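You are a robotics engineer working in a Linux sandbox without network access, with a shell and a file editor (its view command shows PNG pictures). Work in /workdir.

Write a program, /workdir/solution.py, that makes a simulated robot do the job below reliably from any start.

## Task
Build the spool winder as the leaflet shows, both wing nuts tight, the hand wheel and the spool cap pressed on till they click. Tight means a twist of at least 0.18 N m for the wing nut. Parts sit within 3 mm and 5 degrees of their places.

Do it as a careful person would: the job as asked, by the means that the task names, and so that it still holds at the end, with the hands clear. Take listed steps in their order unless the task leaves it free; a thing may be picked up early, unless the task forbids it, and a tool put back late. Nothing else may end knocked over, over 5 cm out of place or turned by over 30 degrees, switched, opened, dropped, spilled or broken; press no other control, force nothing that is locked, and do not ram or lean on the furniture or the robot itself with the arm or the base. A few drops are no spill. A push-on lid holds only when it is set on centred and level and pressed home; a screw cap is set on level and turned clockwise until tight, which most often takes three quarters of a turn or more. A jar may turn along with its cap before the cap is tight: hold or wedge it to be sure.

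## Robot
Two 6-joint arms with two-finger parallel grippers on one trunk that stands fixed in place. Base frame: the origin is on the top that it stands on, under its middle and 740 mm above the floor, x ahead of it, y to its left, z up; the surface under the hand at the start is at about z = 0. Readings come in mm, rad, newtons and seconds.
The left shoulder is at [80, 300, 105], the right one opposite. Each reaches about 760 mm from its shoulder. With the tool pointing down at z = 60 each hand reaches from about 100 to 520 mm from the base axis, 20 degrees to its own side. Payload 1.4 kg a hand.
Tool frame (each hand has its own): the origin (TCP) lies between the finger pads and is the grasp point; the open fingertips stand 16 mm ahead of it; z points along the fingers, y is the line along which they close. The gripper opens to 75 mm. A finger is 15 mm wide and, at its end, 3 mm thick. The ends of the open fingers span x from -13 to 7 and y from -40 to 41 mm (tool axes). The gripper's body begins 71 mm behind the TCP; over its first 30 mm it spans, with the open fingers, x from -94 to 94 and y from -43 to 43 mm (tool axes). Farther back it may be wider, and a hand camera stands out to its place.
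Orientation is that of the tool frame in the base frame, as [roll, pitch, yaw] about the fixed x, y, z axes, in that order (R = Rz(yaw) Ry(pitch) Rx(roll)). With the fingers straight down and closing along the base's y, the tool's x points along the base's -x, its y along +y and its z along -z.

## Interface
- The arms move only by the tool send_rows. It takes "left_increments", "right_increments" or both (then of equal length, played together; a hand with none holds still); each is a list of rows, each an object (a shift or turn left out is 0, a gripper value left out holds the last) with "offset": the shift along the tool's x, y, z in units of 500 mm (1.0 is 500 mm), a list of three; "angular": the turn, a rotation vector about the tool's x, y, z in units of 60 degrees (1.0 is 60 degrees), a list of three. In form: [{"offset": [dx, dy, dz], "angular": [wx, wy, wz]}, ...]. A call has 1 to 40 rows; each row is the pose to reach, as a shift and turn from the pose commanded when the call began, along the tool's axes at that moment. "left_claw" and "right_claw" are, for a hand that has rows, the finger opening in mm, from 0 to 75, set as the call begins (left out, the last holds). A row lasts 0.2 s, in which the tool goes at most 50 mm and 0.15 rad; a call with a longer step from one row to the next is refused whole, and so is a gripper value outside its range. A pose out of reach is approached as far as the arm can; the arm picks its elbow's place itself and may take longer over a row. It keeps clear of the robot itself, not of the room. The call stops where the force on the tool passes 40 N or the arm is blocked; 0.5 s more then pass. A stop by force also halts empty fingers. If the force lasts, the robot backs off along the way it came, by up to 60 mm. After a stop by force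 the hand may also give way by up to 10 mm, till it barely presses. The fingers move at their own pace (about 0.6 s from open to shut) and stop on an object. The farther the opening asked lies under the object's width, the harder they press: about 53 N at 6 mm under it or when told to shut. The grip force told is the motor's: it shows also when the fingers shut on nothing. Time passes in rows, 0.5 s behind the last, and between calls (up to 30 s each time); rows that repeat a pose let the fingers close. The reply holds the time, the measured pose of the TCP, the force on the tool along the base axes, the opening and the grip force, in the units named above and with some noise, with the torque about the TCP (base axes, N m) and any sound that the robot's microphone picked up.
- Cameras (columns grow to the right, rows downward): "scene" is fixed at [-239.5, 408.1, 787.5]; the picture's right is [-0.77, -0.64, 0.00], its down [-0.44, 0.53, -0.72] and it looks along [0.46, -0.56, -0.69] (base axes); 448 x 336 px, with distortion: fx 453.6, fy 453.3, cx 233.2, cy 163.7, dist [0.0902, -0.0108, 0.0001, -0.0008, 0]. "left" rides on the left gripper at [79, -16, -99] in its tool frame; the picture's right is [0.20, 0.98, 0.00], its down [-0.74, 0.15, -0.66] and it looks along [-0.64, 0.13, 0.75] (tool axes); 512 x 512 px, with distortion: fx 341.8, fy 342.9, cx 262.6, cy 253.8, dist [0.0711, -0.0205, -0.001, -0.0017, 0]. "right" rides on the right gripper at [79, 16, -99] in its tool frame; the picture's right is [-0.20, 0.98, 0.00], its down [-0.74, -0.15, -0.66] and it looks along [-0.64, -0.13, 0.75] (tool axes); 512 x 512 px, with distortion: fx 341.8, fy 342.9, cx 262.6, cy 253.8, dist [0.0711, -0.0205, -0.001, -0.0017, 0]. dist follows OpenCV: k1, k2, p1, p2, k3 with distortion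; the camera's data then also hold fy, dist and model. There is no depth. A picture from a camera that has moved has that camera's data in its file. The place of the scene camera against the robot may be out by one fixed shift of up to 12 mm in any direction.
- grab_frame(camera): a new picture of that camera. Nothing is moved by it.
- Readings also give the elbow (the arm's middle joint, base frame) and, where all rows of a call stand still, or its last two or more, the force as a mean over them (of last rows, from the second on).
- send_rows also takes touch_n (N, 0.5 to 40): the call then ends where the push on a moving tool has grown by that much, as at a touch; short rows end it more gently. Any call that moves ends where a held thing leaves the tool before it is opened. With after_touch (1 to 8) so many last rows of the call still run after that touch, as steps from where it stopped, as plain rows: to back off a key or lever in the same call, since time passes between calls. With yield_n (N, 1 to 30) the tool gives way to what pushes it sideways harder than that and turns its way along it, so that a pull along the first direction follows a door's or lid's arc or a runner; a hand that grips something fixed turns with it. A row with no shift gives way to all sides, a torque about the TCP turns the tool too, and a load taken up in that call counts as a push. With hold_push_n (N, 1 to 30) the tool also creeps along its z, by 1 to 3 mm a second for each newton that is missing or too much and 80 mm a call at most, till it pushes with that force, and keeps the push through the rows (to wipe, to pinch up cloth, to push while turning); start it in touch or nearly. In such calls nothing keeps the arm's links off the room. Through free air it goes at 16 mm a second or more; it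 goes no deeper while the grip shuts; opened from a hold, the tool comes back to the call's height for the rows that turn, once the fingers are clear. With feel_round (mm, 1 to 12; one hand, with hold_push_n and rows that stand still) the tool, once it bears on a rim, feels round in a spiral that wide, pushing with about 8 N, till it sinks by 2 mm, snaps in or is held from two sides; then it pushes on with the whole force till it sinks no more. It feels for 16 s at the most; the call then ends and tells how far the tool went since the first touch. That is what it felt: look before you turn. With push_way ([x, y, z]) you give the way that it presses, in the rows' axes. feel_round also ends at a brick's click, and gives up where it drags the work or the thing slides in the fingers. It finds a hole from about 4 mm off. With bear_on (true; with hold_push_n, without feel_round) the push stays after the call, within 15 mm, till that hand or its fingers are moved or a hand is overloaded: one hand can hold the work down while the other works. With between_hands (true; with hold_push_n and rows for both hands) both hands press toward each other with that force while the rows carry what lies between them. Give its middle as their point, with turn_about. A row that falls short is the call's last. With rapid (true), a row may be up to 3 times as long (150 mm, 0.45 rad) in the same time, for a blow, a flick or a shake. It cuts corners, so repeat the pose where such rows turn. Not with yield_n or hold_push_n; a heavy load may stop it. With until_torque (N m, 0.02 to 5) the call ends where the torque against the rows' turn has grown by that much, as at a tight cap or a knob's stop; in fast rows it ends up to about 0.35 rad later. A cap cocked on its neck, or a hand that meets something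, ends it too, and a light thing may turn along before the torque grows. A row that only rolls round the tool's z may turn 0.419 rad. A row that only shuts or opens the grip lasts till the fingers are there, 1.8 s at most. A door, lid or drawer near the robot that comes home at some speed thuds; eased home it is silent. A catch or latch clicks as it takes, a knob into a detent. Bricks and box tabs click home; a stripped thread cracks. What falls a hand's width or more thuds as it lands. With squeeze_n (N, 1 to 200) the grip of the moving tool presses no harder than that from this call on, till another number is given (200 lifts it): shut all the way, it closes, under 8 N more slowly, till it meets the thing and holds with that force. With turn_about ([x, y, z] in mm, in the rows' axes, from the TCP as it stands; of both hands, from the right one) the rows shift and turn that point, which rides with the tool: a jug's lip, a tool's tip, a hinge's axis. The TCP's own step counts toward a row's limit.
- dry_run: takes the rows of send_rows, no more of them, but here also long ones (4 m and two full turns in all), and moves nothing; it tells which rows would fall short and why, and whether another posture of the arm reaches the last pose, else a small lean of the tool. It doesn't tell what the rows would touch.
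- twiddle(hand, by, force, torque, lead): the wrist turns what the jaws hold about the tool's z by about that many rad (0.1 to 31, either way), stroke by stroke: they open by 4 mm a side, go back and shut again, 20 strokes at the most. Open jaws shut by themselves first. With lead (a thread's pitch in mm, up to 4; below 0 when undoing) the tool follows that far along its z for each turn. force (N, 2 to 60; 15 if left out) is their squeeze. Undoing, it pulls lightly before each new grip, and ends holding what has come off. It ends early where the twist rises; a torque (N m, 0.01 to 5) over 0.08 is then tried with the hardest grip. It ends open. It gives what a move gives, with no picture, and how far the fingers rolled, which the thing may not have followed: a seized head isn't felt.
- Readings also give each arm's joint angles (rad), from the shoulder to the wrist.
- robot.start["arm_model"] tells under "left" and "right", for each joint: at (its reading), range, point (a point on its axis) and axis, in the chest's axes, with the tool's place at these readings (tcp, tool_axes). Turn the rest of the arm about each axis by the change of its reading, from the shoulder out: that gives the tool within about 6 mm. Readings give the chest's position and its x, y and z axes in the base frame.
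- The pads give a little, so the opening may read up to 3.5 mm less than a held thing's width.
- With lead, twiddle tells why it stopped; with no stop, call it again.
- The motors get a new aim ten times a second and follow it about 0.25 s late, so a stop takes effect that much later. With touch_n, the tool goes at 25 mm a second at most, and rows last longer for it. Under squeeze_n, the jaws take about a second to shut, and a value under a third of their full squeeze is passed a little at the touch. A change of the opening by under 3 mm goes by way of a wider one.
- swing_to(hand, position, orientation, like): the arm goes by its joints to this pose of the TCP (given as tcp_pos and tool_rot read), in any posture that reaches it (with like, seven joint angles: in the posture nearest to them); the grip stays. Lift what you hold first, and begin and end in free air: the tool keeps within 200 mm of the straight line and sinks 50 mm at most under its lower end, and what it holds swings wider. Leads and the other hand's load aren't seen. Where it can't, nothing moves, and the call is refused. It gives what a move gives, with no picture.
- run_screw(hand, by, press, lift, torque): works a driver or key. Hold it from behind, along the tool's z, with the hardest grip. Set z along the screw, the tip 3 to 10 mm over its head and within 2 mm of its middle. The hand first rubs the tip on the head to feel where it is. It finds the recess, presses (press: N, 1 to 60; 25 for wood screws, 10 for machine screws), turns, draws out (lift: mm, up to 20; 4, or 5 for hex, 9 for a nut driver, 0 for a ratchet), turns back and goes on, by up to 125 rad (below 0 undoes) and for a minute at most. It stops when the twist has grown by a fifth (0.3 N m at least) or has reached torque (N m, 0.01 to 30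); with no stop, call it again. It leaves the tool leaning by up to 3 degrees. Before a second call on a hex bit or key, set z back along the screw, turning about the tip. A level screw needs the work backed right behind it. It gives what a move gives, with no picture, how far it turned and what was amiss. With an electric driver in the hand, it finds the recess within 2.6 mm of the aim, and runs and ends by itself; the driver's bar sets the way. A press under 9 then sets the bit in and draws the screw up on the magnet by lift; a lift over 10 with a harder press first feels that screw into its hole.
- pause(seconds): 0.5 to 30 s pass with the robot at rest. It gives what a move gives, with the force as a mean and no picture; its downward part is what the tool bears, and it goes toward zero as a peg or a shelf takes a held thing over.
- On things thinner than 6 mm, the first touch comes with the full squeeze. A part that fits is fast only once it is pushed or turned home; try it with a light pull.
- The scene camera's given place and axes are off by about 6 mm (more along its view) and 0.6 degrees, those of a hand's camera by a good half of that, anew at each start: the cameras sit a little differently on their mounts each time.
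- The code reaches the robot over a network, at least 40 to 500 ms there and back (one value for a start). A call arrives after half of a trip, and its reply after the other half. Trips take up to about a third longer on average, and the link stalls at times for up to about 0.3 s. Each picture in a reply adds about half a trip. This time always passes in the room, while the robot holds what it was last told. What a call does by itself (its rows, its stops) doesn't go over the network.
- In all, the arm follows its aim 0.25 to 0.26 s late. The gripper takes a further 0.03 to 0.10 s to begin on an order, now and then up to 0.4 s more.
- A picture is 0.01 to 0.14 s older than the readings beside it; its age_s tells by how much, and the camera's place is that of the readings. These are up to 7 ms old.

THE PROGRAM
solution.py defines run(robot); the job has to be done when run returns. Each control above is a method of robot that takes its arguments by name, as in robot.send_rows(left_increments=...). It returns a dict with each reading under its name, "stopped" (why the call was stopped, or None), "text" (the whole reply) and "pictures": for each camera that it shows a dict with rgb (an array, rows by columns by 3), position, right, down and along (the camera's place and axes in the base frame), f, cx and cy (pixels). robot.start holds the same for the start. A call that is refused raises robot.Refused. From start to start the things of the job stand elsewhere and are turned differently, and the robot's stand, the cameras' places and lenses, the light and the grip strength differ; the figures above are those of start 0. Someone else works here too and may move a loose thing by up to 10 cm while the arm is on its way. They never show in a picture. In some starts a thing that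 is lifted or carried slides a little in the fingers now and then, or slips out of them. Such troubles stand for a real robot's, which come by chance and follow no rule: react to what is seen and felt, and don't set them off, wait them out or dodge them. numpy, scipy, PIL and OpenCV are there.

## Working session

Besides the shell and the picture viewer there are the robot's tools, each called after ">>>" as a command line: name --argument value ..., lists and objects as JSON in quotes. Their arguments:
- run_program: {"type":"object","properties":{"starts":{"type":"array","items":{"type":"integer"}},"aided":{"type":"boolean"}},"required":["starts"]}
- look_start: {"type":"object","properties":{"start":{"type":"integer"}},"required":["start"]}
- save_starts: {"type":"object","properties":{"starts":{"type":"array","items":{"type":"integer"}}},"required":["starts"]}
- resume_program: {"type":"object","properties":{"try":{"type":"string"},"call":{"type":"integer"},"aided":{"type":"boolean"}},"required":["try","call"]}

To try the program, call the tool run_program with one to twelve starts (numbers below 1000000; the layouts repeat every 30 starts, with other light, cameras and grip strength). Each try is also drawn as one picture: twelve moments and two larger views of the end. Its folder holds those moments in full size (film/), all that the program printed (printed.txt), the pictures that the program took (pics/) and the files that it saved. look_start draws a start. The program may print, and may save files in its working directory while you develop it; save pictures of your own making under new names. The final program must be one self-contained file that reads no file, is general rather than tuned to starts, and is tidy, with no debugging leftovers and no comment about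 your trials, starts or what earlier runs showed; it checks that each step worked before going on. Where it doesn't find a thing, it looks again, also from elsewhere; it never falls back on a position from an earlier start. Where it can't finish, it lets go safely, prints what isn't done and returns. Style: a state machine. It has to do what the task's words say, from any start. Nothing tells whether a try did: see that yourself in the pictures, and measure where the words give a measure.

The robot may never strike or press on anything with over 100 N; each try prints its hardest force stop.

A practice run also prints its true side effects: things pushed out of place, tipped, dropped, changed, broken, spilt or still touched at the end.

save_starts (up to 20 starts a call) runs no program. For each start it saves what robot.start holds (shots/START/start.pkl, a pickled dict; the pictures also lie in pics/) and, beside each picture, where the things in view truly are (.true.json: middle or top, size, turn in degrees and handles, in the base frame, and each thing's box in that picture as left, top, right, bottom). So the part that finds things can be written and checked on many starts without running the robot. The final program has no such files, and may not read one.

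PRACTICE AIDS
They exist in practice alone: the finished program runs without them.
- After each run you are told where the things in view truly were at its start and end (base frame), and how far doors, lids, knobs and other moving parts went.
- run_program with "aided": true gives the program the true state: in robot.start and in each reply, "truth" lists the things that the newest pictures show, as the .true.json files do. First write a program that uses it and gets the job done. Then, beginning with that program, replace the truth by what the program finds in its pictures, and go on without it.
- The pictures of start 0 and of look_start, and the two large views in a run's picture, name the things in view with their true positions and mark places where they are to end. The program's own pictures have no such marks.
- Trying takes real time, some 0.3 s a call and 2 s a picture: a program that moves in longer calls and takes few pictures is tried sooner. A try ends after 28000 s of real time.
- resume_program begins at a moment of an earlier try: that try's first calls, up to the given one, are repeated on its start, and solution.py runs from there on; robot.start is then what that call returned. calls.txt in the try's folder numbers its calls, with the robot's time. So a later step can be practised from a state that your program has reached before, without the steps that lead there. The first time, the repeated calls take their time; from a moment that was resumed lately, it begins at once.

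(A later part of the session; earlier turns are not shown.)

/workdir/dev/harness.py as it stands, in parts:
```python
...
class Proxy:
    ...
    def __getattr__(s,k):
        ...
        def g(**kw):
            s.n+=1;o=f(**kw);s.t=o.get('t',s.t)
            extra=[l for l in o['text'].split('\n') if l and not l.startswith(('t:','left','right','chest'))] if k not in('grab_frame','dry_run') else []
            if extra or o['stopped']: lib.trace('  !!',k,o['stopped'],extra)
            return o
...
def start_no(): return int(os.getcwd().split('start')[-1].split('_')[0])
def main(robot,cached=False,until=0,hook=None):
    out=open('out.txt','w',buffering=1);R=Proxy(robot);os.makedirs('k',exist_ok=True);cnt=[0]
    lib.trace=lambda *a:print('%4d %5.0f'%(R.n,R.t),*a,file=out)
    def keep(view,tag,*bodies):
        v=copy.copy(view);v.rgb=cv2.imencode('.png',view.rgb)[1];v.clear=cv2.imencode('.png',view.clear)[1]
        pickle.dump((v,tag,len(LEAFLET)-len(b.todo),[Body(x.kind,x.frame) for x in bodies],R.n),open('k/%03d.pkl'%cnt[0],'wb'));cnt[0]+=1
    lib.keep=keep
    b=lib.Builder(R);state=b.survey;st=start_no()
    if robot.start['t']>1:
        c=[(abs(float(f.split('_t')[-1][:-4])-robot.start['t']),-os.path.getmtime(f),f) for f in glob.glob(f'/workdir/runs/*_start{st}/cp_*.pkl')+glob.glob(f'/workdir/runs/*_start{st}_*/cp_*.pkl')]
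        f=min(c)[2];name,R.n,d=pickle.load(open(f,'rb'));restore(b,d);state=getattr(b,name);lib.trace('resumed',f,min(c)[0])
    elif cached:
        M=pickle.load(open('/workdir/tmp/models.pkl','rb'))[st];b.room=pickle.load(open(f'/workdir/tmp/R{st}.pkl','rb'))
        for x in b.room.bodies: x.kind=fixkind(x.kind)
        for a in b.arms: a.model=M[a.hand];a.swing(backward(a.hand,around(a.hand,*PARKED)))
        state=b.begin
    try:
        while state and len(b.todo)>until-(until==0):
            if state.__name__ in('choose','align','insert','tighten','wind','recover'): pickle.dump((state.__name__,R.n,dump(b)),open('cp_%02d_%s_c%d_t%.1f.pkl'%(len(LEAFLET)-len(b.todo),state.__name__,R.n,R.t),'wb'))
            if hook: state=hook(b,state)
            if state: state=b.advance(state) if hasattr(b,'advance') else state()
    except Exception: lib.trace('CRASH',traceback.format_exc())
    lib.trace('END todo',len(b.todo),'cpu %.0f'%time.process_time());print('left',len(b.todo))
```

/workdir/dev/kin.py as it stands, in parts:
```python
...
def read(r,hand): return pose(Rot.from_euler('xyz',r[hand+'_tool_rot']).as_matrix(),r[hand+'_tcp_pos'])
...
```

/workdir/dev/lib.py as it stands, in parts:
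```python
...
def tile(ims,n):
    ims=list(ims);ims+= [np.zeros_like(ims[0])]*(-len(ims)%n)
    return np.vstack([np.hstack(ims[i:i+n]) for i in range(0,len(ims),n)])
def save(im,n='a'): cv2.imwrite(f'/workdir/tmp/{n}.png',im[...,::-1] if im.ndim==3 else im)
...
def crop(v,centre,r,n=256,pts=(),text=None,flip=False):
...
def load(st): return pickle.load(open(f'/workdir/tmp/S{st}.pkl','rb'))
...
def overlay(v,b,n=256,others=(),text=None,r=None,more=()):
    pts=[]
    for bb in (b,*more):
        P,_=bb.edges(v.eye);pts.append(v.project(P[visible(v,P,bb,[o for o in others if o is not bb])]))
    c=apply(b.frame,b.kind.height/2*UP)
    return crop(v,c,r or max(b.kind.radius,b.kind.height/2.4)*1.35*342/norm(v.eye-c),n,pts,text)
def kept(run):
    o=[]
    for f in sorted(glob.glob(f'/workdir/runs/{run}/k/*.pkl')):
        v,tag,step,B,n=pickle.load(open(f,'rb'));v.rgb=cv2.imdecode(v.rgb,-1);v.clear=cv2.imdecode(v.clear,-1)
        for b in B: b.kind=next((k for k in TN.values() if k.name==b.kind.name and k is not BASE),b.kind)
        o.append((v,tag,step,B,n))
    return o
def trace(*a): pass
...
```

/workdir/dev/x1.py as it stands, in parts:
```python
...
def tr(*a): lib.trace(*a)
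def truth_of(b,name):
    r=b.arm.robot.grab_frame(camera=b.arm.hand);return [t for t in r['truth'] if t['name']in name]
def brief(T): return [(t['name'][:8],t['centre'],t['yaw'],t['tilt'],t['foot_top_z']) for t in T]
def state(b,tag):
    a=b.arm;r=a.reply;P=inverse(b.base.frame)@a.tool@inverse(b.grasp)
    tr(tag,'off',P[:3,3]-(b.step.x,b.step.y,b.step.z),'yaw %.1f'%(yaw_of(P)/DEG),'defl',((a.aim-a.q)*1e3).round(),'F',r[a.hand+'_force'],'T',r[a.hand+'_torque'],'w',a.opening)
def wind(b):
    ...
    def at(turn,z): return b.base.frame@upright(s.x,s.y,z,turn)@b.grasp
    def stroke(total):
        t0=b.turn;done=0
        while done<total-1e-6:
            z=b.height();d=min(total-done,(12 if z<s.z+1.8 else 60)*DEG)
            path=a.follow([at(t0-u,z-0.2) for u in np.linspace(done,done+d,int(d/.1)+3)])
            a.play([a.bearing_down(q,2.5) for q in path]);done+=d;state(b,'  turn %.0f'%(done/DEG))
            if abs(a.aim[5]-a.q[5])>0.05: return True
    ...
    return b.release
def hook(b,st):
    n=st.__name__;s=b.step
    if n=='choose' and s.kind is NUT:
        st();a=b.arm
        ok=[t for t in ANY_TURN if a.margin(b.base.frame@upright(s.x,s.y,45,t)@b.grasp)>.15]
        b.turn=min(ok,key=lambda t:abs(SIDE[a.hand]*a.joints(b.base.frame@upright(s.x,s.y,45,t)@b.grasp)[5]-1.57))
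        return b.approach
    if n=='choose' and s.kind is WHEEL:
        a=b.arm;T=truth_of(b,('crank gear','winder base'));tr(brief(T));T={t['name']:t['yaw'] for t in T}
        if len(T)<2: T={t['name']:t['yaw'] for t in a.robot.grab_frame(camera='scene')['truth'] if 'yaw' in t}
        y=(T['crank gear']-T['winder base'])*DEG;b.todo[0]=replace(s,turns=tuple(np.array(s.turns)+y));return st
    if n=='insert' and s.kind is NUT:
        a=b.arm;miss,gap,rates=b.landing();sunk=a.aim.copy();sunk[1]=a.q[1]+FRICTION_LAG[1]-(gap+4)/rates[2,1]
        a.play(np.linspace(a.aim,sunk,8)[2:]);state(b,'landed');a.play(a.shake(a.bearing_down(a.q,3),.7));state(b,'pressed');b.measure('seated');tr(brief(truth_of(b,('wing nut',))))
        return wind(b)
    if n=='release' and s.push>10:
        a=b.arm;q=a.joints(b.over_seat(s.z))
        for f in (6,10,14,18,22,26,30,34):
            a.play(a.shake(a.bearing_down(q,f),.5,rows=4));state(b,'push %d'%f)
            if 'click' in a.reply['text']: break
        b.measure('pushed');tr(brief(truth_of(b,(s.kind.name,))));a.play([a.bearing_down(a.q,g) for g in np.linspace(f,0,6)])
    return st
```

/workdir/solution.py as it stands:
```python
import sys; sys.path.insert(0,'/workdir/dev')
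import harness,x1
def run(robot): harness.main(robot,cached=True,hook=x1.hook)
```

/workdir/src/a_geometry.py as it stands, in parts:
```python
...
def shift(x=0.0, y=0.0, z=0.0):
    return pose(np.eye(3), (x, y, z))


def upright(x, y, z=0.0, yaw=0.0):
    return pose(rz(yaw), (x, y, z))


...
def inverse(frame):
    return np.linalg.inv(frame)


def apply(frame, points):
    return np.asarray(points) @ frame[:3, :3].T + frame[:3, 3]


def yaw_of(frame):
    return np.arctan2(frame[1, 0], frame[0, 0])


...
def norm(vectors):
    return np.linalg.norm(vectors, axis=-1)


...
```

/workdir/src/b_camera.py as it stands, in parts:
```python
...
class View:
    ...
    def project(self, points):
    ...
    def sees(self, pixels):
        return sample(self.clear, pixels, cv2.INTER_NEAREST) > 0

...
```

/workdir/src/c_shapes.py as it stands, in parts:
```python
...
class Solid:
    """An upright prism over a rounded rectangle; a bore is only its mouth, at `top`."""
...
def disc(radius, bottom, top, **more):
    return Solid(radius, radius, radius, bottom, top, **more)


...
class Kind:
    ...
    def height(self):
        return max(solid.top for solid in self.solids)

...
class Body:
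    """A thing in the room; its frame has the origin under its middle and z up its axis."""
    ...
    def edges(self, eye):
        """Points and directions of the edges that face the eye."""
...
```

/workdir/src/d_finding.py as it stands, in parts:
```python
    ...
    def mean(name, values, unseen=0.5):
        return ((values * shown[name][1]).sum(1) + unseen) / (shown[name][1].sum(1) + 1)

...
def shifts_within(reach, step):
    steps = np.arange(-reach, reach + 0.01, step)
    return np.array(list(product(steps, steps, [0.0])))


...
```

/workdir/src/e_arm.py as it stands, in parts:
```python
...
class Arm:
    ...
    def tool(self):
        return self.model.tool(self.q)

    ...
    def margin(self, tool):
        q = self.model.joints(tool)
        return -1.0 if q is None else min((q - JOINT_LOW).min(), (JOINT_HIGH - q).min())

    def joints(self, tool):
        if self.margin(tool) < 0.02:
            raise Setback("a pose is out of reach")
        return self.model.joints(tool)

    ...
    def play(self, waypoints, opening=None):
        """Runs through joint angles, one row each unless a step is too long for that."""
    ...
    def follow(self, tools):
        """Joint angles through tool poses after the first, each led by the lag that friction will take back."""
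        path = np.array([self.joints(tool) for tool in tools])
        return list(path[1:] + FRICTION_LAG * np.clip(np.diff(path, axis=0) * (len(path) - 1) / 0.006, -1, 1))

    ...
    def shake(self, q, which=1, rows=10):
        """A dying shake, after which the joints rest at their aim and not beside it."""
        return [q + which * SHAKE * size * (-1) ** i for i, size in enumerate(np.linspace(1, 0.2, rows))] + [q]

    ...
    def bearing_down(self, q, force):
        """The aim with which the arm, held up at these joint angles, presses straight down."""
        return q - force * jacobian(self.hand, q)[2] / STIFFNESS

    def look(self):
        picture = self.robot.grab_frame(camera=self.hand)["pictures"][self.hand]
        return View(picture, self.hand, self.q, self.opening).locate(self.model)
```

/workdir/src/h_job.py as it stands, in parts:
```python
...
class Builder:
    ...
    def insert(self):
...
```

```bash
cd /workdir; head -60 runs/014_start11/out.txt | cut -c1-230; grep stroke runs/014_start11/out.txt | cut -c1-200 | tail -16;  tail -12 runs/014_start11/out.txt | cut -c1-200
```

```text
 265     0 resumed /workdir/runs/013_start11/cp_10_insert_c265_t502.5.pkl 0.19999999999998863
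 266   505 landed -2.95 [0.6, -0.1, 1.8]
 267   512 sunk -0.73 [0.3, -0.7, 3.1]
 268   512 seated in hand [ 0.  0. -0.] [-0. -0. -0.] 0 base [ 0.03  0.38 -0.61] -0.21 0.67 off [-0.69 -0.28 -0.12]
 272   517 == wing nut right [318.5 113.5   0. ] cost 3.8 tilt 18 turn 120
 274   523 seen [-0.51 -0.29  0.  ] 0.75
 275   527 at grasp [ 0.6   0.2  -0.38]
 276   528 closed 12.4 52.7 [ 0.26  0.3  -0.49]
 280   535 high in hand [-0.45 -0.05 -0.04] [-0. -0.  0.] 0.67 base [-0.22 -0.52 -0.15] -0.15 0.88 off [-0.82 -0.21 20.53]
 282   539 hover in hand [0. 0. 0.] [-0.  0.  0.] 0 base [-0.27  0.03  0.05] -0.09 0.82 off [ 0.3   0.37 10.28]
 282   539    miss [-0.21 -0.59 -0.  ] gap 2.78
 284   542 hover in hand [0. 0. 0.] [-0. -0. -0.] 0 base [0.12 0.58 0.08] -0.01 0.9 off [ 0.73  0.36 10.3 ]
 284   542    miss [-0.26 -1.02  0.  ] gap 2.8
 286   546 hover in hand [ 0. -0.  0.] [0. 0. 0.] 0 base [ 0.16 -0.37  0.02] 0.01 0.89 off [ 0.54  0.14 10.4 ]
 286   546    miss [-0.49 -0.83  0.  ] gap 2.9
 288   549 hover in hand [ 0. -0.  0.] [ 0. -0. -0.] 0 base [ 0.23 -0.33  0.09] 0.1 0.89 off [ 0.17  0.41 10.44]
 288   549    miss [-0.19 -0.48  0.  ] gap 2.94
 289   552 landed off [-0.8  -0.43  5.67] yaw -149.8 defl [-2. 17.  0. -1.  0.  0.] F [-1.1, 0.4, 1.9] T [-0.02, -0.23, -0.03] w 12.4
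 290   554 pressed off [-0.42 -0.7   5.42] yaw -149.8 defl [-0. 11. 10. -3.  1. -0.] F [0.4, 0.2, 3.3] T [-0.01, -0.08, -0.02] w 12.4
 291   554 seated in hand [0. 0. 0.] [ 0. -0.  0.] 0 base [-0.02 -1.25  0.12] 0.22 0.84 off [-1.71 -0.86  5.26]
 292   554 [('wing nut', [145.0, 105.0, 8.0], 178.0, 0, [0.0, 16.0]), ('wing nut', [368.0, -139.0, 52.0], 117.0, 0, [44.0, 60.0])]
 293   558   turn 60 off [-2.03 -0.5   5.23] yaw 150.3 defl [ 1. -2. 19.  3. 11.  9.] F [3.4, 1.4, 2.3] T [0.03, 0.15, 0.04] w 12.4
 294   562   turn 120 off [-0.65  0.58  4.48] yaw 90.0 defl [ 4. 20. -1. 15.  5.  7.] F [-2.1, -1.8, 2.7] T [-0.04, -0.1, 0.05] w 12.4
 295   565   turn 180 off [0.77 0.67 4.58] yaw 29.8 defl [  1.  18.   4.  -2. -11.   7.] F [-2.7, -1.6, 1.6] T [0.02, -0.14, 0.03] w 12.4
 296   565 stroke 0 [('winder b', [341.0, -237.0, 23.0], -95.0, 0, [0.0, 45.0]), ('wing nut', [145.0, 105.0, 8.0], 178.0, 0, [0.0, 16.0]), ('wing nut', [368.0, -139.0, 51.0], -63.0, 0, [43.0, 59.0])]
 300   576   seen z 6.67 0.6 base [ 340.75 -235.77    0.47] -94.65281562018701 0.8187134502923976
 301   578   regrip off [-6.39  0.07  4.09] yaw -150.3 defl [-3. -4.  6. 10. 14. -3.] F [2.0, 2.1, 1.9] T [-0.13, 0.26, -0.03] w 19.7
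 302   581   turn 60 off [-3.15  4.69  3.95] yaw 150.0 defl [-1. 25. -3. 17.  5. 19.] F [0.3, -0.6, 1.9] T [0.06, 0.31, 0.01] w 19.4
 303   584   turn 120 off [1.71 4.27 3.69] yaw 89.6 defl [ 2.  3. 12. -1.  2. 16.] F [2.9, 0.4, 3.1] T [0.28, 0.07, 0.0] w 19.2
 304   588   turn 180 off [ 1.93 -0.21  3.39] yaw 30.0 defl [ -2.  -2.  18. -11.   8.  19.] F [0.2, -0.4, 3.3] T [0.24, -0.32, 0.04] w 19.2
 305   588 stroke 1 [('winder b', [327.0, -228.0, 23.0], -103.0, 0, [0.0, 45.0]), ('wing nut', [145.0, 105.0, 8.0], 178.0, 0, [0.0, 16.0]), ('wing nut', [368.0, -135.0, 51.0], -122.0, 0, [43.0, 59.0])]
 309   599   seen z 3.76 0.31 base [ 344.28 -235.55    0.56] -94.26289172367386 0.3072289156626506
 310   601   regrip off [-9.46  3.86  7.02] yaw -149.8 defl [-5.  0. 15. 27. 10.  2.] F [1.1, 2.6, 2.5] T [-0.01, 0.03, -0.02] w 0.0
 311   604   turn 60 off [-0.29 -1.29  0.57] yaw 150.0 defl [ -4.  11. -12.   5.   4.   6.] F [-2.7, -1.0, -0.8] T [0.0, 0.01, 0.04] w 0.0
 312   606   turn 72 off [ 0.08 -1.1  -1.88] yaw 138.3 defl [-6. 17. -6. -6. -1.  9.] F [-1.2, -1.1, 1.6] T [0.03, 0.01, 0.05] w 0.0
 313   607   turn 84 off [ 0.82 -0.51 -1.98] yaw 126.3 defl [ -3.  15.   1. -16.   2.  12.] F [0.3, 1.8, 3.1] T [0.0, 0.01, 0.05] w 0.0
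 314   609   turn 96 off [ 1.59  0.01 -2.01] yaw 114.2 defl [ -3.   1.  20. -21.  -1.  11.] F [1.7, 0.3, 4.2] T [0.0, 0.0, 0.05] w 0.0
 315   610   turn 108 off [ 2.21  0.4  -1.71] yaw 102.0 defl [ -1.   1.  14. -18.  -1.   9.] F [2.3, 0.7, 4.5] T [0.01, 0.02, 0.03] w 0.0
 316   612   turn 120 off [ 2.53  0.38 -1.86] yaw 90.2 defl [ -2.   2.  11. -15.  -2.  12.] F [-0.5, -1.7, 3.2] T [0.05, -0.03, 0.09] w 0.0
 317   613   turn 132 off [ 3.47  0.09 -1.7 ] yaw 78.1 defl [ -3.   3.  11. -17.  -6.   8.] F [1.5, 0.2, 4.1] T [-0.02, 0.03, 0.05] w 0.0
 318   615   turn 144 off [ 4.52 -0.17 -1.75] yaw 66.3 defl [  0.   3.  11. -18.  -3.  15.] F [1.3, 0.5, 3.0] T [0.0, 0.02, 0.04] w 0.0
 319   616   turn 156 off [ 4.98 -0.94 -1.83] yaw 54.1 defl [ -1.  -3.  21. -29.  -5.  11.] F [2.3, 0.6, 2.9] T [-0.01, 0.03, 0.05] w 0.0
 320   618   turn 168 off [ 5.88 -1.4  -1.95] yaw 42.4 defl [  0.  -1.  18. -26.  -5.  17.] F [1.5, 0.1, 3.1] T [-0.01, 0.01, 0.05] w 0.0
 321   619   turn 180 off [ 5.62 -3.35 -1.75] yaw 30.4 defl [  0.   0.  18. -31.  -4.  14.] F [1.2, -0.1, 3.8] T [0.0, 0.03, 0.01] w 0.0
 322   619 stroke 2 [('winder b', [322.0, -228.0, 23.0], -101.0, 0, [0.0, 45.0]), ('wing nut', [145.0, 105.0, 8.0], 178.0, 0, [0.0, 16.0]), ('wing nut', [359.0, -134.0, 51.0], -117.0, 0, [43.0, 59.0])]
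 326   631   seen z 0.27 0.23 base [ 342.77 -236.16    0.72] -94.30913611074382 0.3048780487804878
 327   633   regrip off [-7.82  4.94  0.78] yaw -148.9 defl [-4. -0. 12. 13. 11.  6.] F [1.8, 1.7, 1.4] T [0.0, 0.05, -0.02] w 0.0
 328   634   turn 12 off [-4.27  3.3  -2.52] yaw -161.4 defl [-3. 17. -5. 27.  1. 12.] F [-0.9, 0.3, -0.6] T [0.05, -0.01, 0.01] w 0.0
 329   636   turn 24 off [-1.96  1.78 -7.15] yaw -173.5 defl [-3. 12. -5. 15. -3. 11.] F [-2.2, -0.8, -0.2] T [-0.05, 0.03, -0.03] w 0.0
 330   637   turn 36 off [ -0.28   0.44 -12.67] yaw 174.4 defl [ -3.  13. -11.  12.  -4.   8.] F [-1.1, -1.0, -0.1] T [0.03, 0.0, 0.04] w 0.0
 331   639   turn 48 off [  1.61   2.01 -17.99] yaw 162.4 defl [ -0.  12. -10.  11. -10.  12.] F [-1.9, -1.4, 0.2] T [0.0, 0.0, 0.02] w 0.0
 332   640   turn 60 off [  1.55   3.38 -21.94] yaw 150.4 defl [ -1.  11.  -2.   5. -14.  11.] F [-1.7, -1.0, 0.5] T [0.03, 0.03, 0.01] w 0.0
 333   642   turn 72 off [  1.74   3.78 -24.64] yaw 138.7 defl [ -3.  18.  -7.   8. -17.  14.] F [0.5, -1.7, -0.2] T [0.03, 0.01, 0.02] w 0.0
 334   644   turn 84 off [  2.72   5.43 -25.6 ] yaw 126.4 defl [  2.  15.  -1.   2. -15.  14.] F [0.1, 0.0, 2.6] T [-0.01, 0.02, 0.05] w 0.0
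 335   645   turn 96 off [  3.45   4.99 -25.68] yaw 114.7 defl [  1.   4.  17.  -6. -15.  18.] F [1.8, 0.1, 1.6] T [-0.03, 0.05, 0.07] w 0.0
 336   647   turn 108 off [  4.66   4.82 -25.57] yaw 102.2 defl [  2.   6.   9.  -3. -18.  10.] F [-0.2, -1.0, 2.1] T [-0.05, -0.05, 0.04] w 0.0
 337   648   turn 120 off [  4.79   4.39 -25.47] yaw 90.6 defl [  1.   3.  13.  -8. -16.  16.] F [3.0, -0.1, 2.5] T [-0.03, 0.02, 0.0] w 0.0
 338   650   turn 132 off [  4.52   4.12 -25.37] yaw 78.4 defl [ -0.   4.  12.  -7. -16.  13.] F [3.8, 0.2, 2.4] T [0.01, 0.03, 0.03] w 0.0
 339   651   turn 144 off [  5.4    4.17 -25.5 ] yaw 66.4 defl [  4.   4.  12.  -5. -10.  16.] F [1.5, 0.0, 2.5] T [0.01, 0.04, 0.05] w 0.0
 340   653   turn 156 off [  5.37   4.38 -25.45] yaw 54.4 defl [  2.   0.  19.  -9. -13.  15.] F [2.5, -0.3, 3.1] T [-0.03, 0.09, 0.03] w 0.0
 406   766 stroke 6 [('winder b', [314.0, -247.0, 23.0], -100.0, 0, [0.0, 45.0]), ('wing nut', [145.0, 105.0, 8.0], 178.0, 0, [0.0, 16.0]), ('wing nut', [349.0, -151.0, 51.0], -141.0, 0, [43.0, 59.0])
 427   802 stroke 7 [('winder b', [313.0, -247.0, 23.0], -99.0, 0, [0.0, 45.0]), ('wing nut', [145.0, 105.0, 8.0], 178.0, 0, [0.0, 16.0]), ('wing nut', [347.0, -151.0, 51.0], -141.0, 0, [43.0, 59.0])]
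 448   839 stroke 8 [('winder b', [313.0, -247.0, 23.0], -99.0, 0, [0.0, 45.0]), ('wing nut', [145.0, 105.0, 8.0], 178.0, 0, [0.0, 16.0]), ('wing nut', [347.0, -152.0, 51.0], -138.0, 0, [43.0, 59.0])]
 469   875 stroke 9 [('winder b', [313.0, -248.0, 23.0], -99.0, 0, [0.0, 45.0]), ('wing nut', [145.0, 105.0, 8.0], 178.0, 0, [0.0, 16.0]), ('wing nut', [346.0, -152.0, 51.0], -139.0, 0, [43.0, 59.0])]
 490   912 stroke 10 [('winder b', [312.0, -248.0, 23.0], -99.0, 0, [0.0, 45.0]), ('wing nut', [145.0, 105.0, 8.0], 178.0, 0, [0.0, 16.0]), ('wing nut', [345.0, -152.0, 51.0], -151.0, 0, [43.0, 59.0])
 511   948 stroke 11 [('winder b', [311.0, -249.0, 23.0], -98.0, 0, [0.0, 45.0]), ('wing nut', [145.0, 105.0, 8.0], 178.0, 0, [0.0, 16.0]), ('wing nut', [344.0, -152.0, 51.0], -155.0, 0, [43.0, 59.0])
 532   985 stroke 12 [('winder b', [311.0, -249.0, 23.0], -98.0, 0, [0.0, 45.0]), ('wing nut', [145.0, 105.0, 8.0], 178.0, 0, [0.0, 16.0]), ('wing nut', [343.0, -153.0, 51.0], -144.0, 0, [43.0, 59.0])
 553  1021 stroke 13 [('winder b', [310.0, -249.0, 23.0], -98.0, 0, [0.0, 45.0]), ('wing nut', [145.0, 105.0, 8.0], 178.0, 0, [0.0, 16.0]), ('wing nut', [341.0, -153.0, 51.0], -145.0, 0, [43.0, 59.0])
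 574  1058 stroke 14 [('winder b', [309.0, -249.0, 23.0], -97.0, 0, [0.0, 45.0]), ('wing nut', [145.0, 105.0, 8.0], 178.0, 0, [0.0, 16.0]), ('wing nut', [340.0, -153.0, 51.0], -138.0, 0, [43.0, 59.0])
 595  1094 stroke 15 [('winder b', [309.0, -250.0, 23.0], -97.0, 0, [0.0, 45.0]), ('wing nut', [145.0, 105.0, 8.0], 178.0, 0, [0.0, 16.0]), ('wing nut', [339.0, -153.0, 51.0], -153.0, 0, [43.0, 59.0])
 616  1131 stroke 16 [('winder b', [308.0, -250.0, 23.0], -97.0, 0, [0.0, 45.0]), ('wing nut', [145.0, 105.0, 8.0], 178.0, 0, [0.0, 16.0]), ('wing nut', [337.0, -153.0, 51.0], -158.0, 0, [43.0, 59.0])
 637  1167 stroke 17 [('winder b', [306.0, -251.0, 23.0], -96.0, 0, [0.0, 45.0]), ('wing nut', [145.0, 105.0, 8.0], 178.0, 0, [0.0, 16.0]), ('wing nut', [334.0, -153.0, 51.0], -158.0, 0, [43.0, 59.0])
 658  1204 stroke 18 [('winder b', [304.0, -252.0, 23.0], -95.0, 0, [0.0, 45.0]), ('wing nut', [145.0, 105.0, 8.0], 178.0, 0, [0.0, 16.0]), ('wing nut', [331.0, -154.0, 51.0], -163.0, 0, [43.0, 59.0])
 679  1240 stroke 19 [('winder b', [303.0, -254.0, 23.0], -95.0, 0, [0.0, 45.0]), ('wing nut', [145.0, 105.0, 8.0], 178.0, 0, [0.0, 16.0]), ('wing nut', [330.0, -156.0, 51.0], -165.0, 0, [43.0, 59.0])
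 700  1276 stroke 20 [('winder b', [302.0, -256.0, 23.0], -95.0, 0, [0.0, 45.0]), ('wing nut', [145.0, 105.0, 8.0], 178.0, 0, [0.0, 16.0]), ('wing nut', [328.0, -157.0, 51.0], -165.0, 0, [43.0, 59.0])
 721  1313 stroke 21 [('winder b', [301.0, -257.0, 23.0], -94.0, 0, [0.0, 45.0]), ('wing nut', [145.0, 105.0, 8.0], 178.0, 0, [0.0, 16.0]), ('wing nut', [326.0, -159.0, 51.0], -165.0, 0, [43.0, 59.0])
 730  1331 CRASH Traceback (most recent call last):
  File "/workdir/dev/harness.py", line 48, in main
    if state: state=b.advance(state) if hasattr(b,'advance') else state()
                                                                  ~~~~~^^
  File "/workdir/src/h_job.py", line 59, in approach
    arm.play(self.room.route(arm, above) + arm.shake(arm.joints(above), rows=4), hold.wide)
             ~~~~~~~~~~~~~~~^^^^^^^^^^^^
  File "/workdir/src/f_room.py", line 97, in route
    raise Setback("there is no clear way across the bench")
lib.Setback: there is no clear way across the bench

 730  1331 END todo 7 cpu 13
```

```bash
cd /workdir && python - <<'E'
import os,glob,pickle,sys
sys.path.insert(0,'dev')
from lib import *
for run in ('013_start11','014_start11'):
    calls={int(l.split()[0]):float(l.split()[1]) for l in open(f'runs/{run}/calls.txt') if l.split()[0].isdigit()}
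    F=sorted(glob.glob(f'runs/{run}/k/*.pkl'));t0=os.path.getmtime(f'runs/{run}/solution.py')
    print(run,[(calls[pickle.load(open(f,'rb'))[4]],round(os.path.getmtime(f)-t0)) for f in F[::(9 if run[2]=='3' else 2)]])
K=kept('014_start11')
save(tile([overlay(v,B[0],400,others=B,text=f'{step} {tag} c{n}',more=B[1:],r=110) for v,tag,step,B,n in K[2:6]+K[9:13]],4))
E
```

```text
013_start11 [(7.1, 11), (52.1, 67), (96.6, 127), (137.1, 183), (172.4, 227), (213.6, 288), (260.4, 360), (308.5, 434), (348.1, 499), (401.3, 595), (445.7, 676), (489.3, 757)]
014_start11 [(512.2, 715), (522.8, 734), (535.5, 756), (542.7, 769), (549.4, 779), (576.5, 856), (631.0, 1024), (704.1, 1303), (777.2, 1603), (850.2, 1900), (923.0, 2212), (996.2, 2528), (1069.0, 2871), (1142.3, 3185), (1215.3, 3468), (1288.0, 3601), (1331.3, 3693)]
```

View /workdir/tmp/a.png

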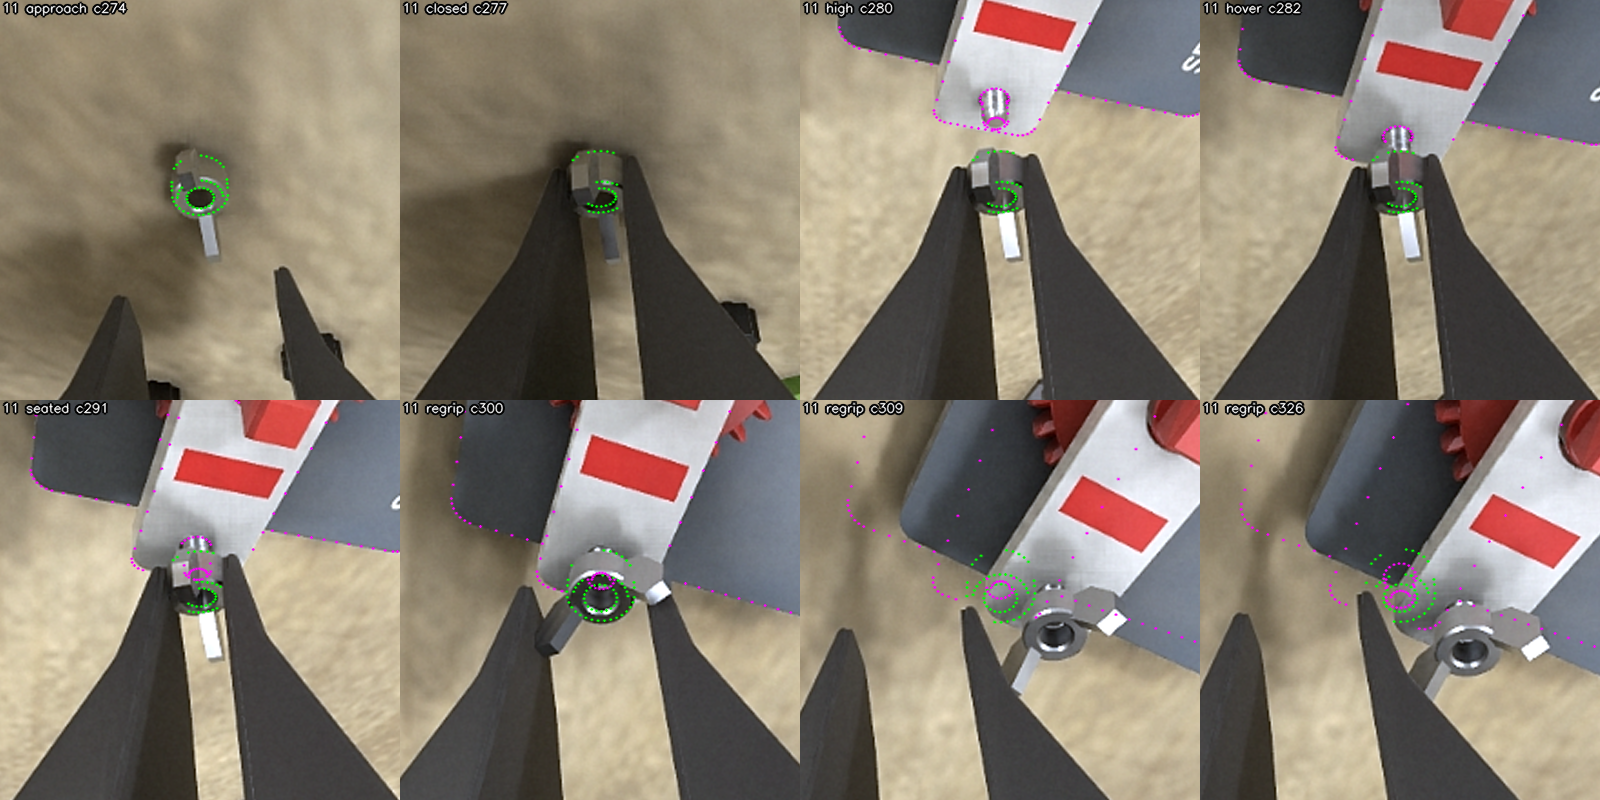

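```bash
cd /workdir
python - <<'E'
p='dev/harness.py';s=open(p).read()
s=s.replace("s.n+=1;o=f(**kw)","if time.time()>s.end: raise SystemExit('wall limit')\n            s.n+=1;o=f(**kw)")
s=s.replace("def main(robot,cached=False,until=0,hook=None):","def main(robot,cached=False,until=0,hook=None,limit=40):").replace("cnt=[0]\n","cnt=[0];T0=time.time();R.end=T0+60*limit\n")
s=s.replace("except Exception: lib.trace('CRASH',traceback.format_exc())","except SystemExit as e: lib.trace('ABORT',e)\n    except Exception: lib.trace('CRASH',traceback.format_exc())").replace("'cpu %.0f'%time.process_time()","'cpu %.0f wall %.0f'%(time.process_time(),time.time()-T0)")
open(p,'w').write(s)
p='dev/x1.py';s=open(p).read()
old=s[s.index("    def stroke(total):"):s.index("def hook")]
new='''    def stroke(total,careful):
        t0=b.turn;done=0;z=b.height();f=20 if careful else 2.5
        if careful: a.play([a.bearing_down(a.q,g) for g in np.linspace(0,f,6)]);state(b,'  press');z=b.height()
        while done<total-1e-6:
            d=min(total-done,(180 if not careful else 4 if a.reply[a.hand+'_torque'][2]>.13 else 12)*DEG)
            path=a.follow([at(t0-u,z-.25*u) for u in np.linspace(done,done+d,int(d/.125)+2)])
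            a.play([a.bearing_down(q,f) for q in path]);done+=d;state(b,'  turn %.0f'%(done/DEG))
            if abs(a.aim[5]-a.q[5])>0.025:
                T=truth_of(b,('wing nut','winder base'));tr(brief(T));hi[0]+=1
                if abs(a.aim[5]-a.q[5])>0.09 or hi[0]>7: a.play([a.bearing_down(a.q,g) for g in np.linspace(f,0,6)]);return True
        if careful: a.play([a.bearing_down(a.q,g) for g in np.linspace(f,0,6)])
    z2=99;hi=[0]
    for n in range(12):
        tot=np.pi
        while a.margin(at(b.turn-tot,b.height()))<.06: tot-=.1
        tight=stroke(tot,z2<s.z+1.2);z=b.height()
        a.play(a.shake(a.q,.5,rows=3));a.play([a.aim],42)
        if tight: break
        yaw=yaw_of(inverse(b.base.frame)@a.tool@inverse(b.grasp))
        b.grasp=HOLDS[NUT].tool(0 if b.grasp[0,0]<0 else np.pi,0);b.turn=yaw+np.pi
        while a.margin(at(b.turn,z))<.06: b.turn-=.05
        a.play(a.follow([at(u,z+3) for u in np.linspace(yaw,b.turn,26)])+a.shake(a.joints(at(b.turn,z+.5)),1,6))
        v=a.look();b.base.frame,sh=fit(v,b.base,(2,2,.4,.001,.001,.02),[],search=shifts_within(3,.5));N=Body(NUT,b.base.frame@upright(s.x,s.y,z,yaw))
        N.frame,s2=fit(v,N,(0,0,2,0,0,0),[b.base],search=np.arange(-3,3,.25)[:,None]*UP);lib.keep(v,'regrip',N,b.base)
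        z2=apply(inverse(b.base.frame),N.place)[2];tr('  seen z',round(z2-s.z,2),round(s2,2),'base',b.base.place,round(yaw_of(b.base.frame)/DEG,2),round(sh,2))
        if sh<.5: raise SystemExit('base lost')
        a.play([a.aim]*3,0);state(b,'  regrip')
        if abs(a.opening-12.5)>2: raise SystemExit('bad grip')
    b.todo.pop(1)
    return b.release
'''
s=s.replace(old,new).replace("    if n=='release' and s.push>10:","    if n=='release' and s.kind is not NUT and b.height()>s.z+(7 if s.push>10 else 2): raise SystemExit('not in')\n    if n=='release' and s.push>10:")
open(p,'w').write(s)
E
sed -i 's/hook=x1.hook/hook=x1.hook,limit=18/' solution.py
```

```text
(no output)
```

>>> resume_program --try "013_start11" --call 265 --aided true

```text
start 11: the program ran to its end; ended at 655 s after 69 calls; force stops 0; side effects: wd bridge is still touched; picture: runs/015_start11/film.png
truly, at the start (base frame, mm): winder base middle [341.0, -237.0, 23.0], turned -95.0 degrees; steel axle middle [255.0, -391.0, 21.0], turned -90.0 degrees; steel axle middle [255.0, -423.0, 21.0], turned -90.0 degrees; steel axle middle [255.0, -487.0, 21.0], turned -90.0 degrees; crank gear middle [210.0, -224.0, 18.0], turned 47.0 degrees; small idler gear middle [196.0, 50.0, 8.0], turned -86.0 degrees; large idler gear middle [210.0, -17.0, 8.0], turned -163.0 degrees; spindle gear middle [339.0, 23.0, 33.0], turned -126.0 degrees; winder pillar middle [414.0, 5.0, 8.0], turned 97.0 degrees; winder pillar middle [249.0, -155.0, 8.0], turned -121.0 degrees; winder bridge middle [450.0, -271.0, 4.0], turned -90.0 degrees; spool collar middle [322.0, -514.0, 4.0], turned -77.0 degrees; empty sample spool middle [360.0, -433.0, 13.0], turned -58.0 degrees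; guide roller middle [206.0, -533.0, 7.0], turned -78.0 degrees; wing nut middle [145.0, 105.0, 8.0], turned 178.0 degrees; wing nut middle [320.0, 112.0, 8.0], turned 68.0 degrees
truly, at the end (base frame, mm): winder base middle [347.0, -247.0, 23.0], turned -98.0 degrees; crank gear middle [373.0, -194.0, 32.0], turned 83.0 degrees; small idler gear middle [367.0, -233.0, 22.0], turned -87.0 degrees; large idler gear middle [363.0, -267.0, 22.0], turned 173.0 degrees; spindle gear middle [358.0, -301.0, 47.0], turned 172.0 degrees; winder bridge middle [365.0, -250.0, 34.0], turned -98.0 degrees; spool collar middle [322.0, -514.0, 4.0], turned -77.0 degrees; empty sample spool middle [360.0, -433.0, 13.0], turned -58.0 degrees; guide post middle [62.0, -427.0, 32.0], turned 67.0 degrees; wing nut middle [145.0, 105.0, 8.0], turned 178.0 degrees; wing nut middle [378.0, -150.0, 49.0], turned -43.0 degrees; hand wheel middle [189.0, -357.0, 21.0], turned -81.0 degrees; spool cap middle [446.0, -444.0, 7.0], turned -42.0 degrees; axis driver middle [260.0, 600.0, 11.0], turned -82.0 degrees; terminal block middle [255.0, 299.0, 17.0], turned -90.0 degrees; control board middle [363.0, 450.0, 31.0], turned -90.0 degrees
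left 8
```

```bash
cd /workdir; cat runs/015_start11/out.txt | grep -v 'hover in' | cut -c1-210
```

```text
 265     0 resumed /workdir/runs/013_start11/cp_10_insert_c265_t502.5.pkl 0.19999999999998863
 266   505 landed -3.48 [-0.7, -0.7, 1.3]
 267   512 sunk -0.65 [0.4, 0.2, 2.7]
 268   512 seated in hand [0. 0. 0.] [0. 0. 0.] 0 base [-0.27  0.08 -0.58] -0.18 0.68 off [-0.63 -0.21 -0.08]
 272   517 == wing nut right [318.5 113.5   0. ] cost 3.8 tilt 18 turn 120
 274   523 seen [-0.3  -0.45  0.  ] 0.81
 275   527 at grasp [-0.71 -0.12 -0.02]
 276   528 closed 12.4 52.6 [-0.63 -0.04 -0.02]
 280   535 high in hand [-0.38 -0.03 -0.04] [-0. -0.  0.] 0.67 base [0.14 0.52 0.01] 0.01 0.86 off [ 0.18 -1.29 20.49]
 282   539    miss [-0.76 -0.09  0.  ] gap 2.35
 284   543    miss [-0.09 -0.41  0.  ] gap 2.34
 285   545 landed off [-0.11  0.7   5.23] yaw -150.0 defl [ 0. 15. -2.  1.  2. -0.] F [-1.1, 0.0, 1.0] T [0.03, -0.12, -0.04] w 12.4
 286   548 pressed off [-0.39  0.34  5.21] yaw -150.0 defl [-2. 12.  9. -2.  2. -2.] F [-0.1, 1.0, 3.2] T [0.03, -0.02, -0.04] w 12.4
 287   548 seated in hand [-0.  0.  0.] [ 0. -0.  0.] 0 base [ 0.53 -0.64 -0.19] -0.06 0.78 off [-1.02 -0.48  5.43]
 288   548 [('wing nut', [145.0, 105.0, 8.0], 178.0, 0, [0.0, 16.0]), ('wing nut', [368.0, -139.0, 52.0], 116.0, 0, [44.0, 60.0])]
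 289   555   turn 180 off [1.46 0.62 4.68] yaw 30.0 defl [ -3.  19.   1.  -0. -20.   8.] F [-3.7, -3.4, 1.4] T [0.14, -0.27, 0.04] w 12.4
 293   565   seen z 5.79 0.72 base [ 340.74 -234.48   -0.06] -94.79 0.78
 294   567   regrip off [-1.02 -0.63  4.37] yaw -150.0 defl [-2. -1. -3.  3. -1. -1.] F [-0.6, 0.2, 0.3] T [0.0, 0.0, -0.03] w 12.4
 295   573   turn 180 off [1.13 1.65 3.58] yaw 29.9 defl [-5. -0. 17. -4.  3. 10.] F [2.6, 1.5, 4.1] T [-0.15, 0.05, 0.08] w 12.4
 299   583   seen z 5.19 0.79 base [ 341.17 -234.14    0.1 ] -94.84 0.78
 300   585   regrip off [-0.15 -0.52  2.73] yaw -149.8 defl [-2. -3. -1.  3. -1.  1.] F [-0.9, -0.1, 0.3] T [-0.01, 0.05, 0.01] w 12.4
 301   591   turn 180 off [1.65 1.32 2.02] yaw 29.7 defl [-3.  2. 14. -4.  4.  5.] F [2.0, 1.1, 2.1] T [-0.08, 0.09, -0.02] w 12.4
 305   601   seen z 4.76 0.75 base [ 340.93 -233.58    0.12] -94.72 0.72
 306   603   regrip off [0.51 0.25 0.64] yaw -150.3 defl [-1. -5. -0.  1. -1.  1.] F [1.5, 0.7, 1.1] T [-0.02, 0.05, 0.01] w 12.4
 307   609   turn 180 off [ 1.24  1.24 -0.18] yaw 29.6 defl [-4.  1. 15. -4.  5.  9.] F [2.2, 0.8, 4.7] T [-0.1, 0.05, 0.05] w 12.4
 311   619   seen z 0.94 0.51 base [ 341.15 -233.64    0.1 ] -94.69 0.75
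 312   622   regrip off [ 0.1  -0.03 -0.33] yaw -150.4 defl [-1. -2. -0.  1. -2. -1.] F [-0.1, 0.2, 0.9] T [0.0, -0.03, 0.0] w 12.4
 313   624   press off [-1.05 -1.64 -2.4 ] yaw -150.3 defl [ -2.  81.  54. -15. -81.  -1.] F [-0.8, -0.4, 19.0] T [-0.04, -0.02, -0.02] w 12.4
 314   625   turn 12 off [-0.76 -0.81 -2.55] yaw -162.3 defl [ -8.  92.  49. -38. -82.   6.] F [-0.4, -0.5, 20.2] T [0.02, 0.1, 0.03] w 12.4
 315   626   turn 24 off [-0.81 -0.49 -2.6 ] yaw -174.2 defl [ -7.  90.  51. -56. -74.   8.] F [-0.2, -0.9, 19.9] T [-0.05, 0.05, 0.07] w 12.4
 316   627   turn 36 off [-0.73 -0.3  -2.65] yaw 174.1 defl [ -9.  93.  45. -65. -67.  12.] F [-0.5, 0.7, 19.5] T [-0.03, 0.09, 0.1] w 12.4
 317   628   turn 48 off [-0.64  0.1  -2.83] yaw 162.0 defl [ -8.  90.  47. -78. -55.  11.] F [-2.9, -0.1, 19.9] T [0.04, -0.06, 0.06] w 12.4
 318   629   turn 60 off [-0.82  0.31 -2.5 ] yaw 149.8 defl [ -7.  89.  49. -89. -40.   8.] F [0.9, -0.3, 19.7] T [0.03, 0.07, 0.07] w 12.4
 319   630   turn 72 off [-0.6   0.66 -2.65] yaw 138.1 defl [ -8.  92.  45. -92. -26.  14.] F [-1.4, -1.5, 20.1] T [0.16, -0.03, 0.06] w 12.4
 320   632   turn 84 off [-0.06  1.35 -2.61] yaw 125.8 defl [ -5.  87.  47. -94. -10.  11.] F [-0.3, 1.0, 20.3] T [-0.04, 0.12, 0.06] w 12.4
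 321   633   turn 96 off [ 0.52  1.7  -2.73] yaw 113.7 defl [ -4.  75.  61. -95.   4.  10.] F [2.3, 0.6, 20.7] T [0.03, 0.1, 0.04] w 12.4
 322   634   turn 108 off [ 0.84  1.76 -2.58] yaw 101.6 defl [ -5.  72.  61. -90.  17.   9.] F [2.2, 0.9, 21.0] T [0.01, 0.16, 0.06] w 12.4
 323   635   turn 120 off [ 1.54  2.05 -2.58] yaw 90.2 defl [ -5.  73.  61. -82.  30.  19.] F [0.0, 0.3, 18.0] T [0.09, -0.05, 0.05] w 12.4
 324   636   turn 132 off [ 1.92  1.95 -2.72] yaw 78.0 defl [ -4.  74.  60. -72.  43.  16.] F [0.4, 0.3, 20.1] T [0.04, -0.13, 0.07] w 12.4
 325   637   turn 144 off [ 2.16  1.8  -2.92] yaw 65.9 defl [ -3.  78.  55. -55.  55.  15.] F [-0.1, -0.4, 17.4] T [-0.03, 0.04, 0.09] w 12.4
 326   638   turn 156 off [ 2.4   1.68 -2.91] yaw 53.8 defl [ -4.  76.  60. -45.  62.  13.] F [0.8, 1.3, 20.2] T [-0.14, 0.1, 0.08] w 12.4
 327   639   turn 168 off [ 2.83  1.27 -3.11] yaw 41.9 defl [ -4.  78.  58. -27.  67.  14.] F [1.9, 0.6, 20.5] T [-0.15, 0.19, 0.07] w 12.4
 328   640   turn 180 off [ 2.11  0.41 -3.34] yaw 30.1 defl [ -6.  77.  61. -12.  68.  13.] F [-1.3, 0.9, 20.1] T [0.04, 0.03, 0.15] w 12.4
 333   652   seen z -4.19 0.53 base [ 340.36 -234.66    0.28] -95.13 0.69
 334   654   regrip off [-6.24 -3.42 -2.73] yaw -149.2 defl [-9. -0. -4.  7. 17. -1.] F [-1.1, 1.4, -0.8] T [0.04, -0.01, 0.04] w 0.0
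 334   654 ABORT bad grip
 334   654 END todo 8 cpu 3 wall 309
```

```bash
cd /workdir
cat > tmp/v3.py <<'E'
import sys;sys.path.insert(0,'/workdir/dev')
from lib import *
import json
ims=[]
mast=Body(Kind('m','',(disc(55,0,45),disc(20,45,300))),np.eye(4))
foot=lambda h:Body(Kind('f','',(disc(36,20,70),disc(45,70,140),Solid(36,100,0,0,20))),shift(*ROOT[h]))
for st in (3,6,10):
    V,M,T=load(st)
    for b in (mast,foot('right')):
        if b is not mast: b.frame=M['right'].foot@b.frame
        c=b.place+(0,0,40)
        sc=[v.sees(v.project(c+np.random.RandomState(0).randn(50,3)*35)).mean()/norm(v.eye-c) for v in V]
        for i in np.argsort(sc)[::-1][:2]: ims.append(overlay(V[i],b,400,r=256,text=f'{st} {i}') if 0 else crop(V[i],(256,256),256,400,[V[i].project(b.edges(V[i].eye)[0])],flip=True))
save(tile(ims,4))
E
python tmp/v3.py; python - <<'E'
import cv2
a=cv2.imread('/workdir/runs/013_start11/film/11_518s.png');print(a.shape);h,w=a.shape[:2]
cv2.imwrite('/workdir/tmp/b.png',cv2.resize(a[int(h*.3):,int(w*.6):],None,fx=3,fy=3,interpolation=cv2.INTER_CUBIC))
E
```

```text
(400, 640, 3)
```

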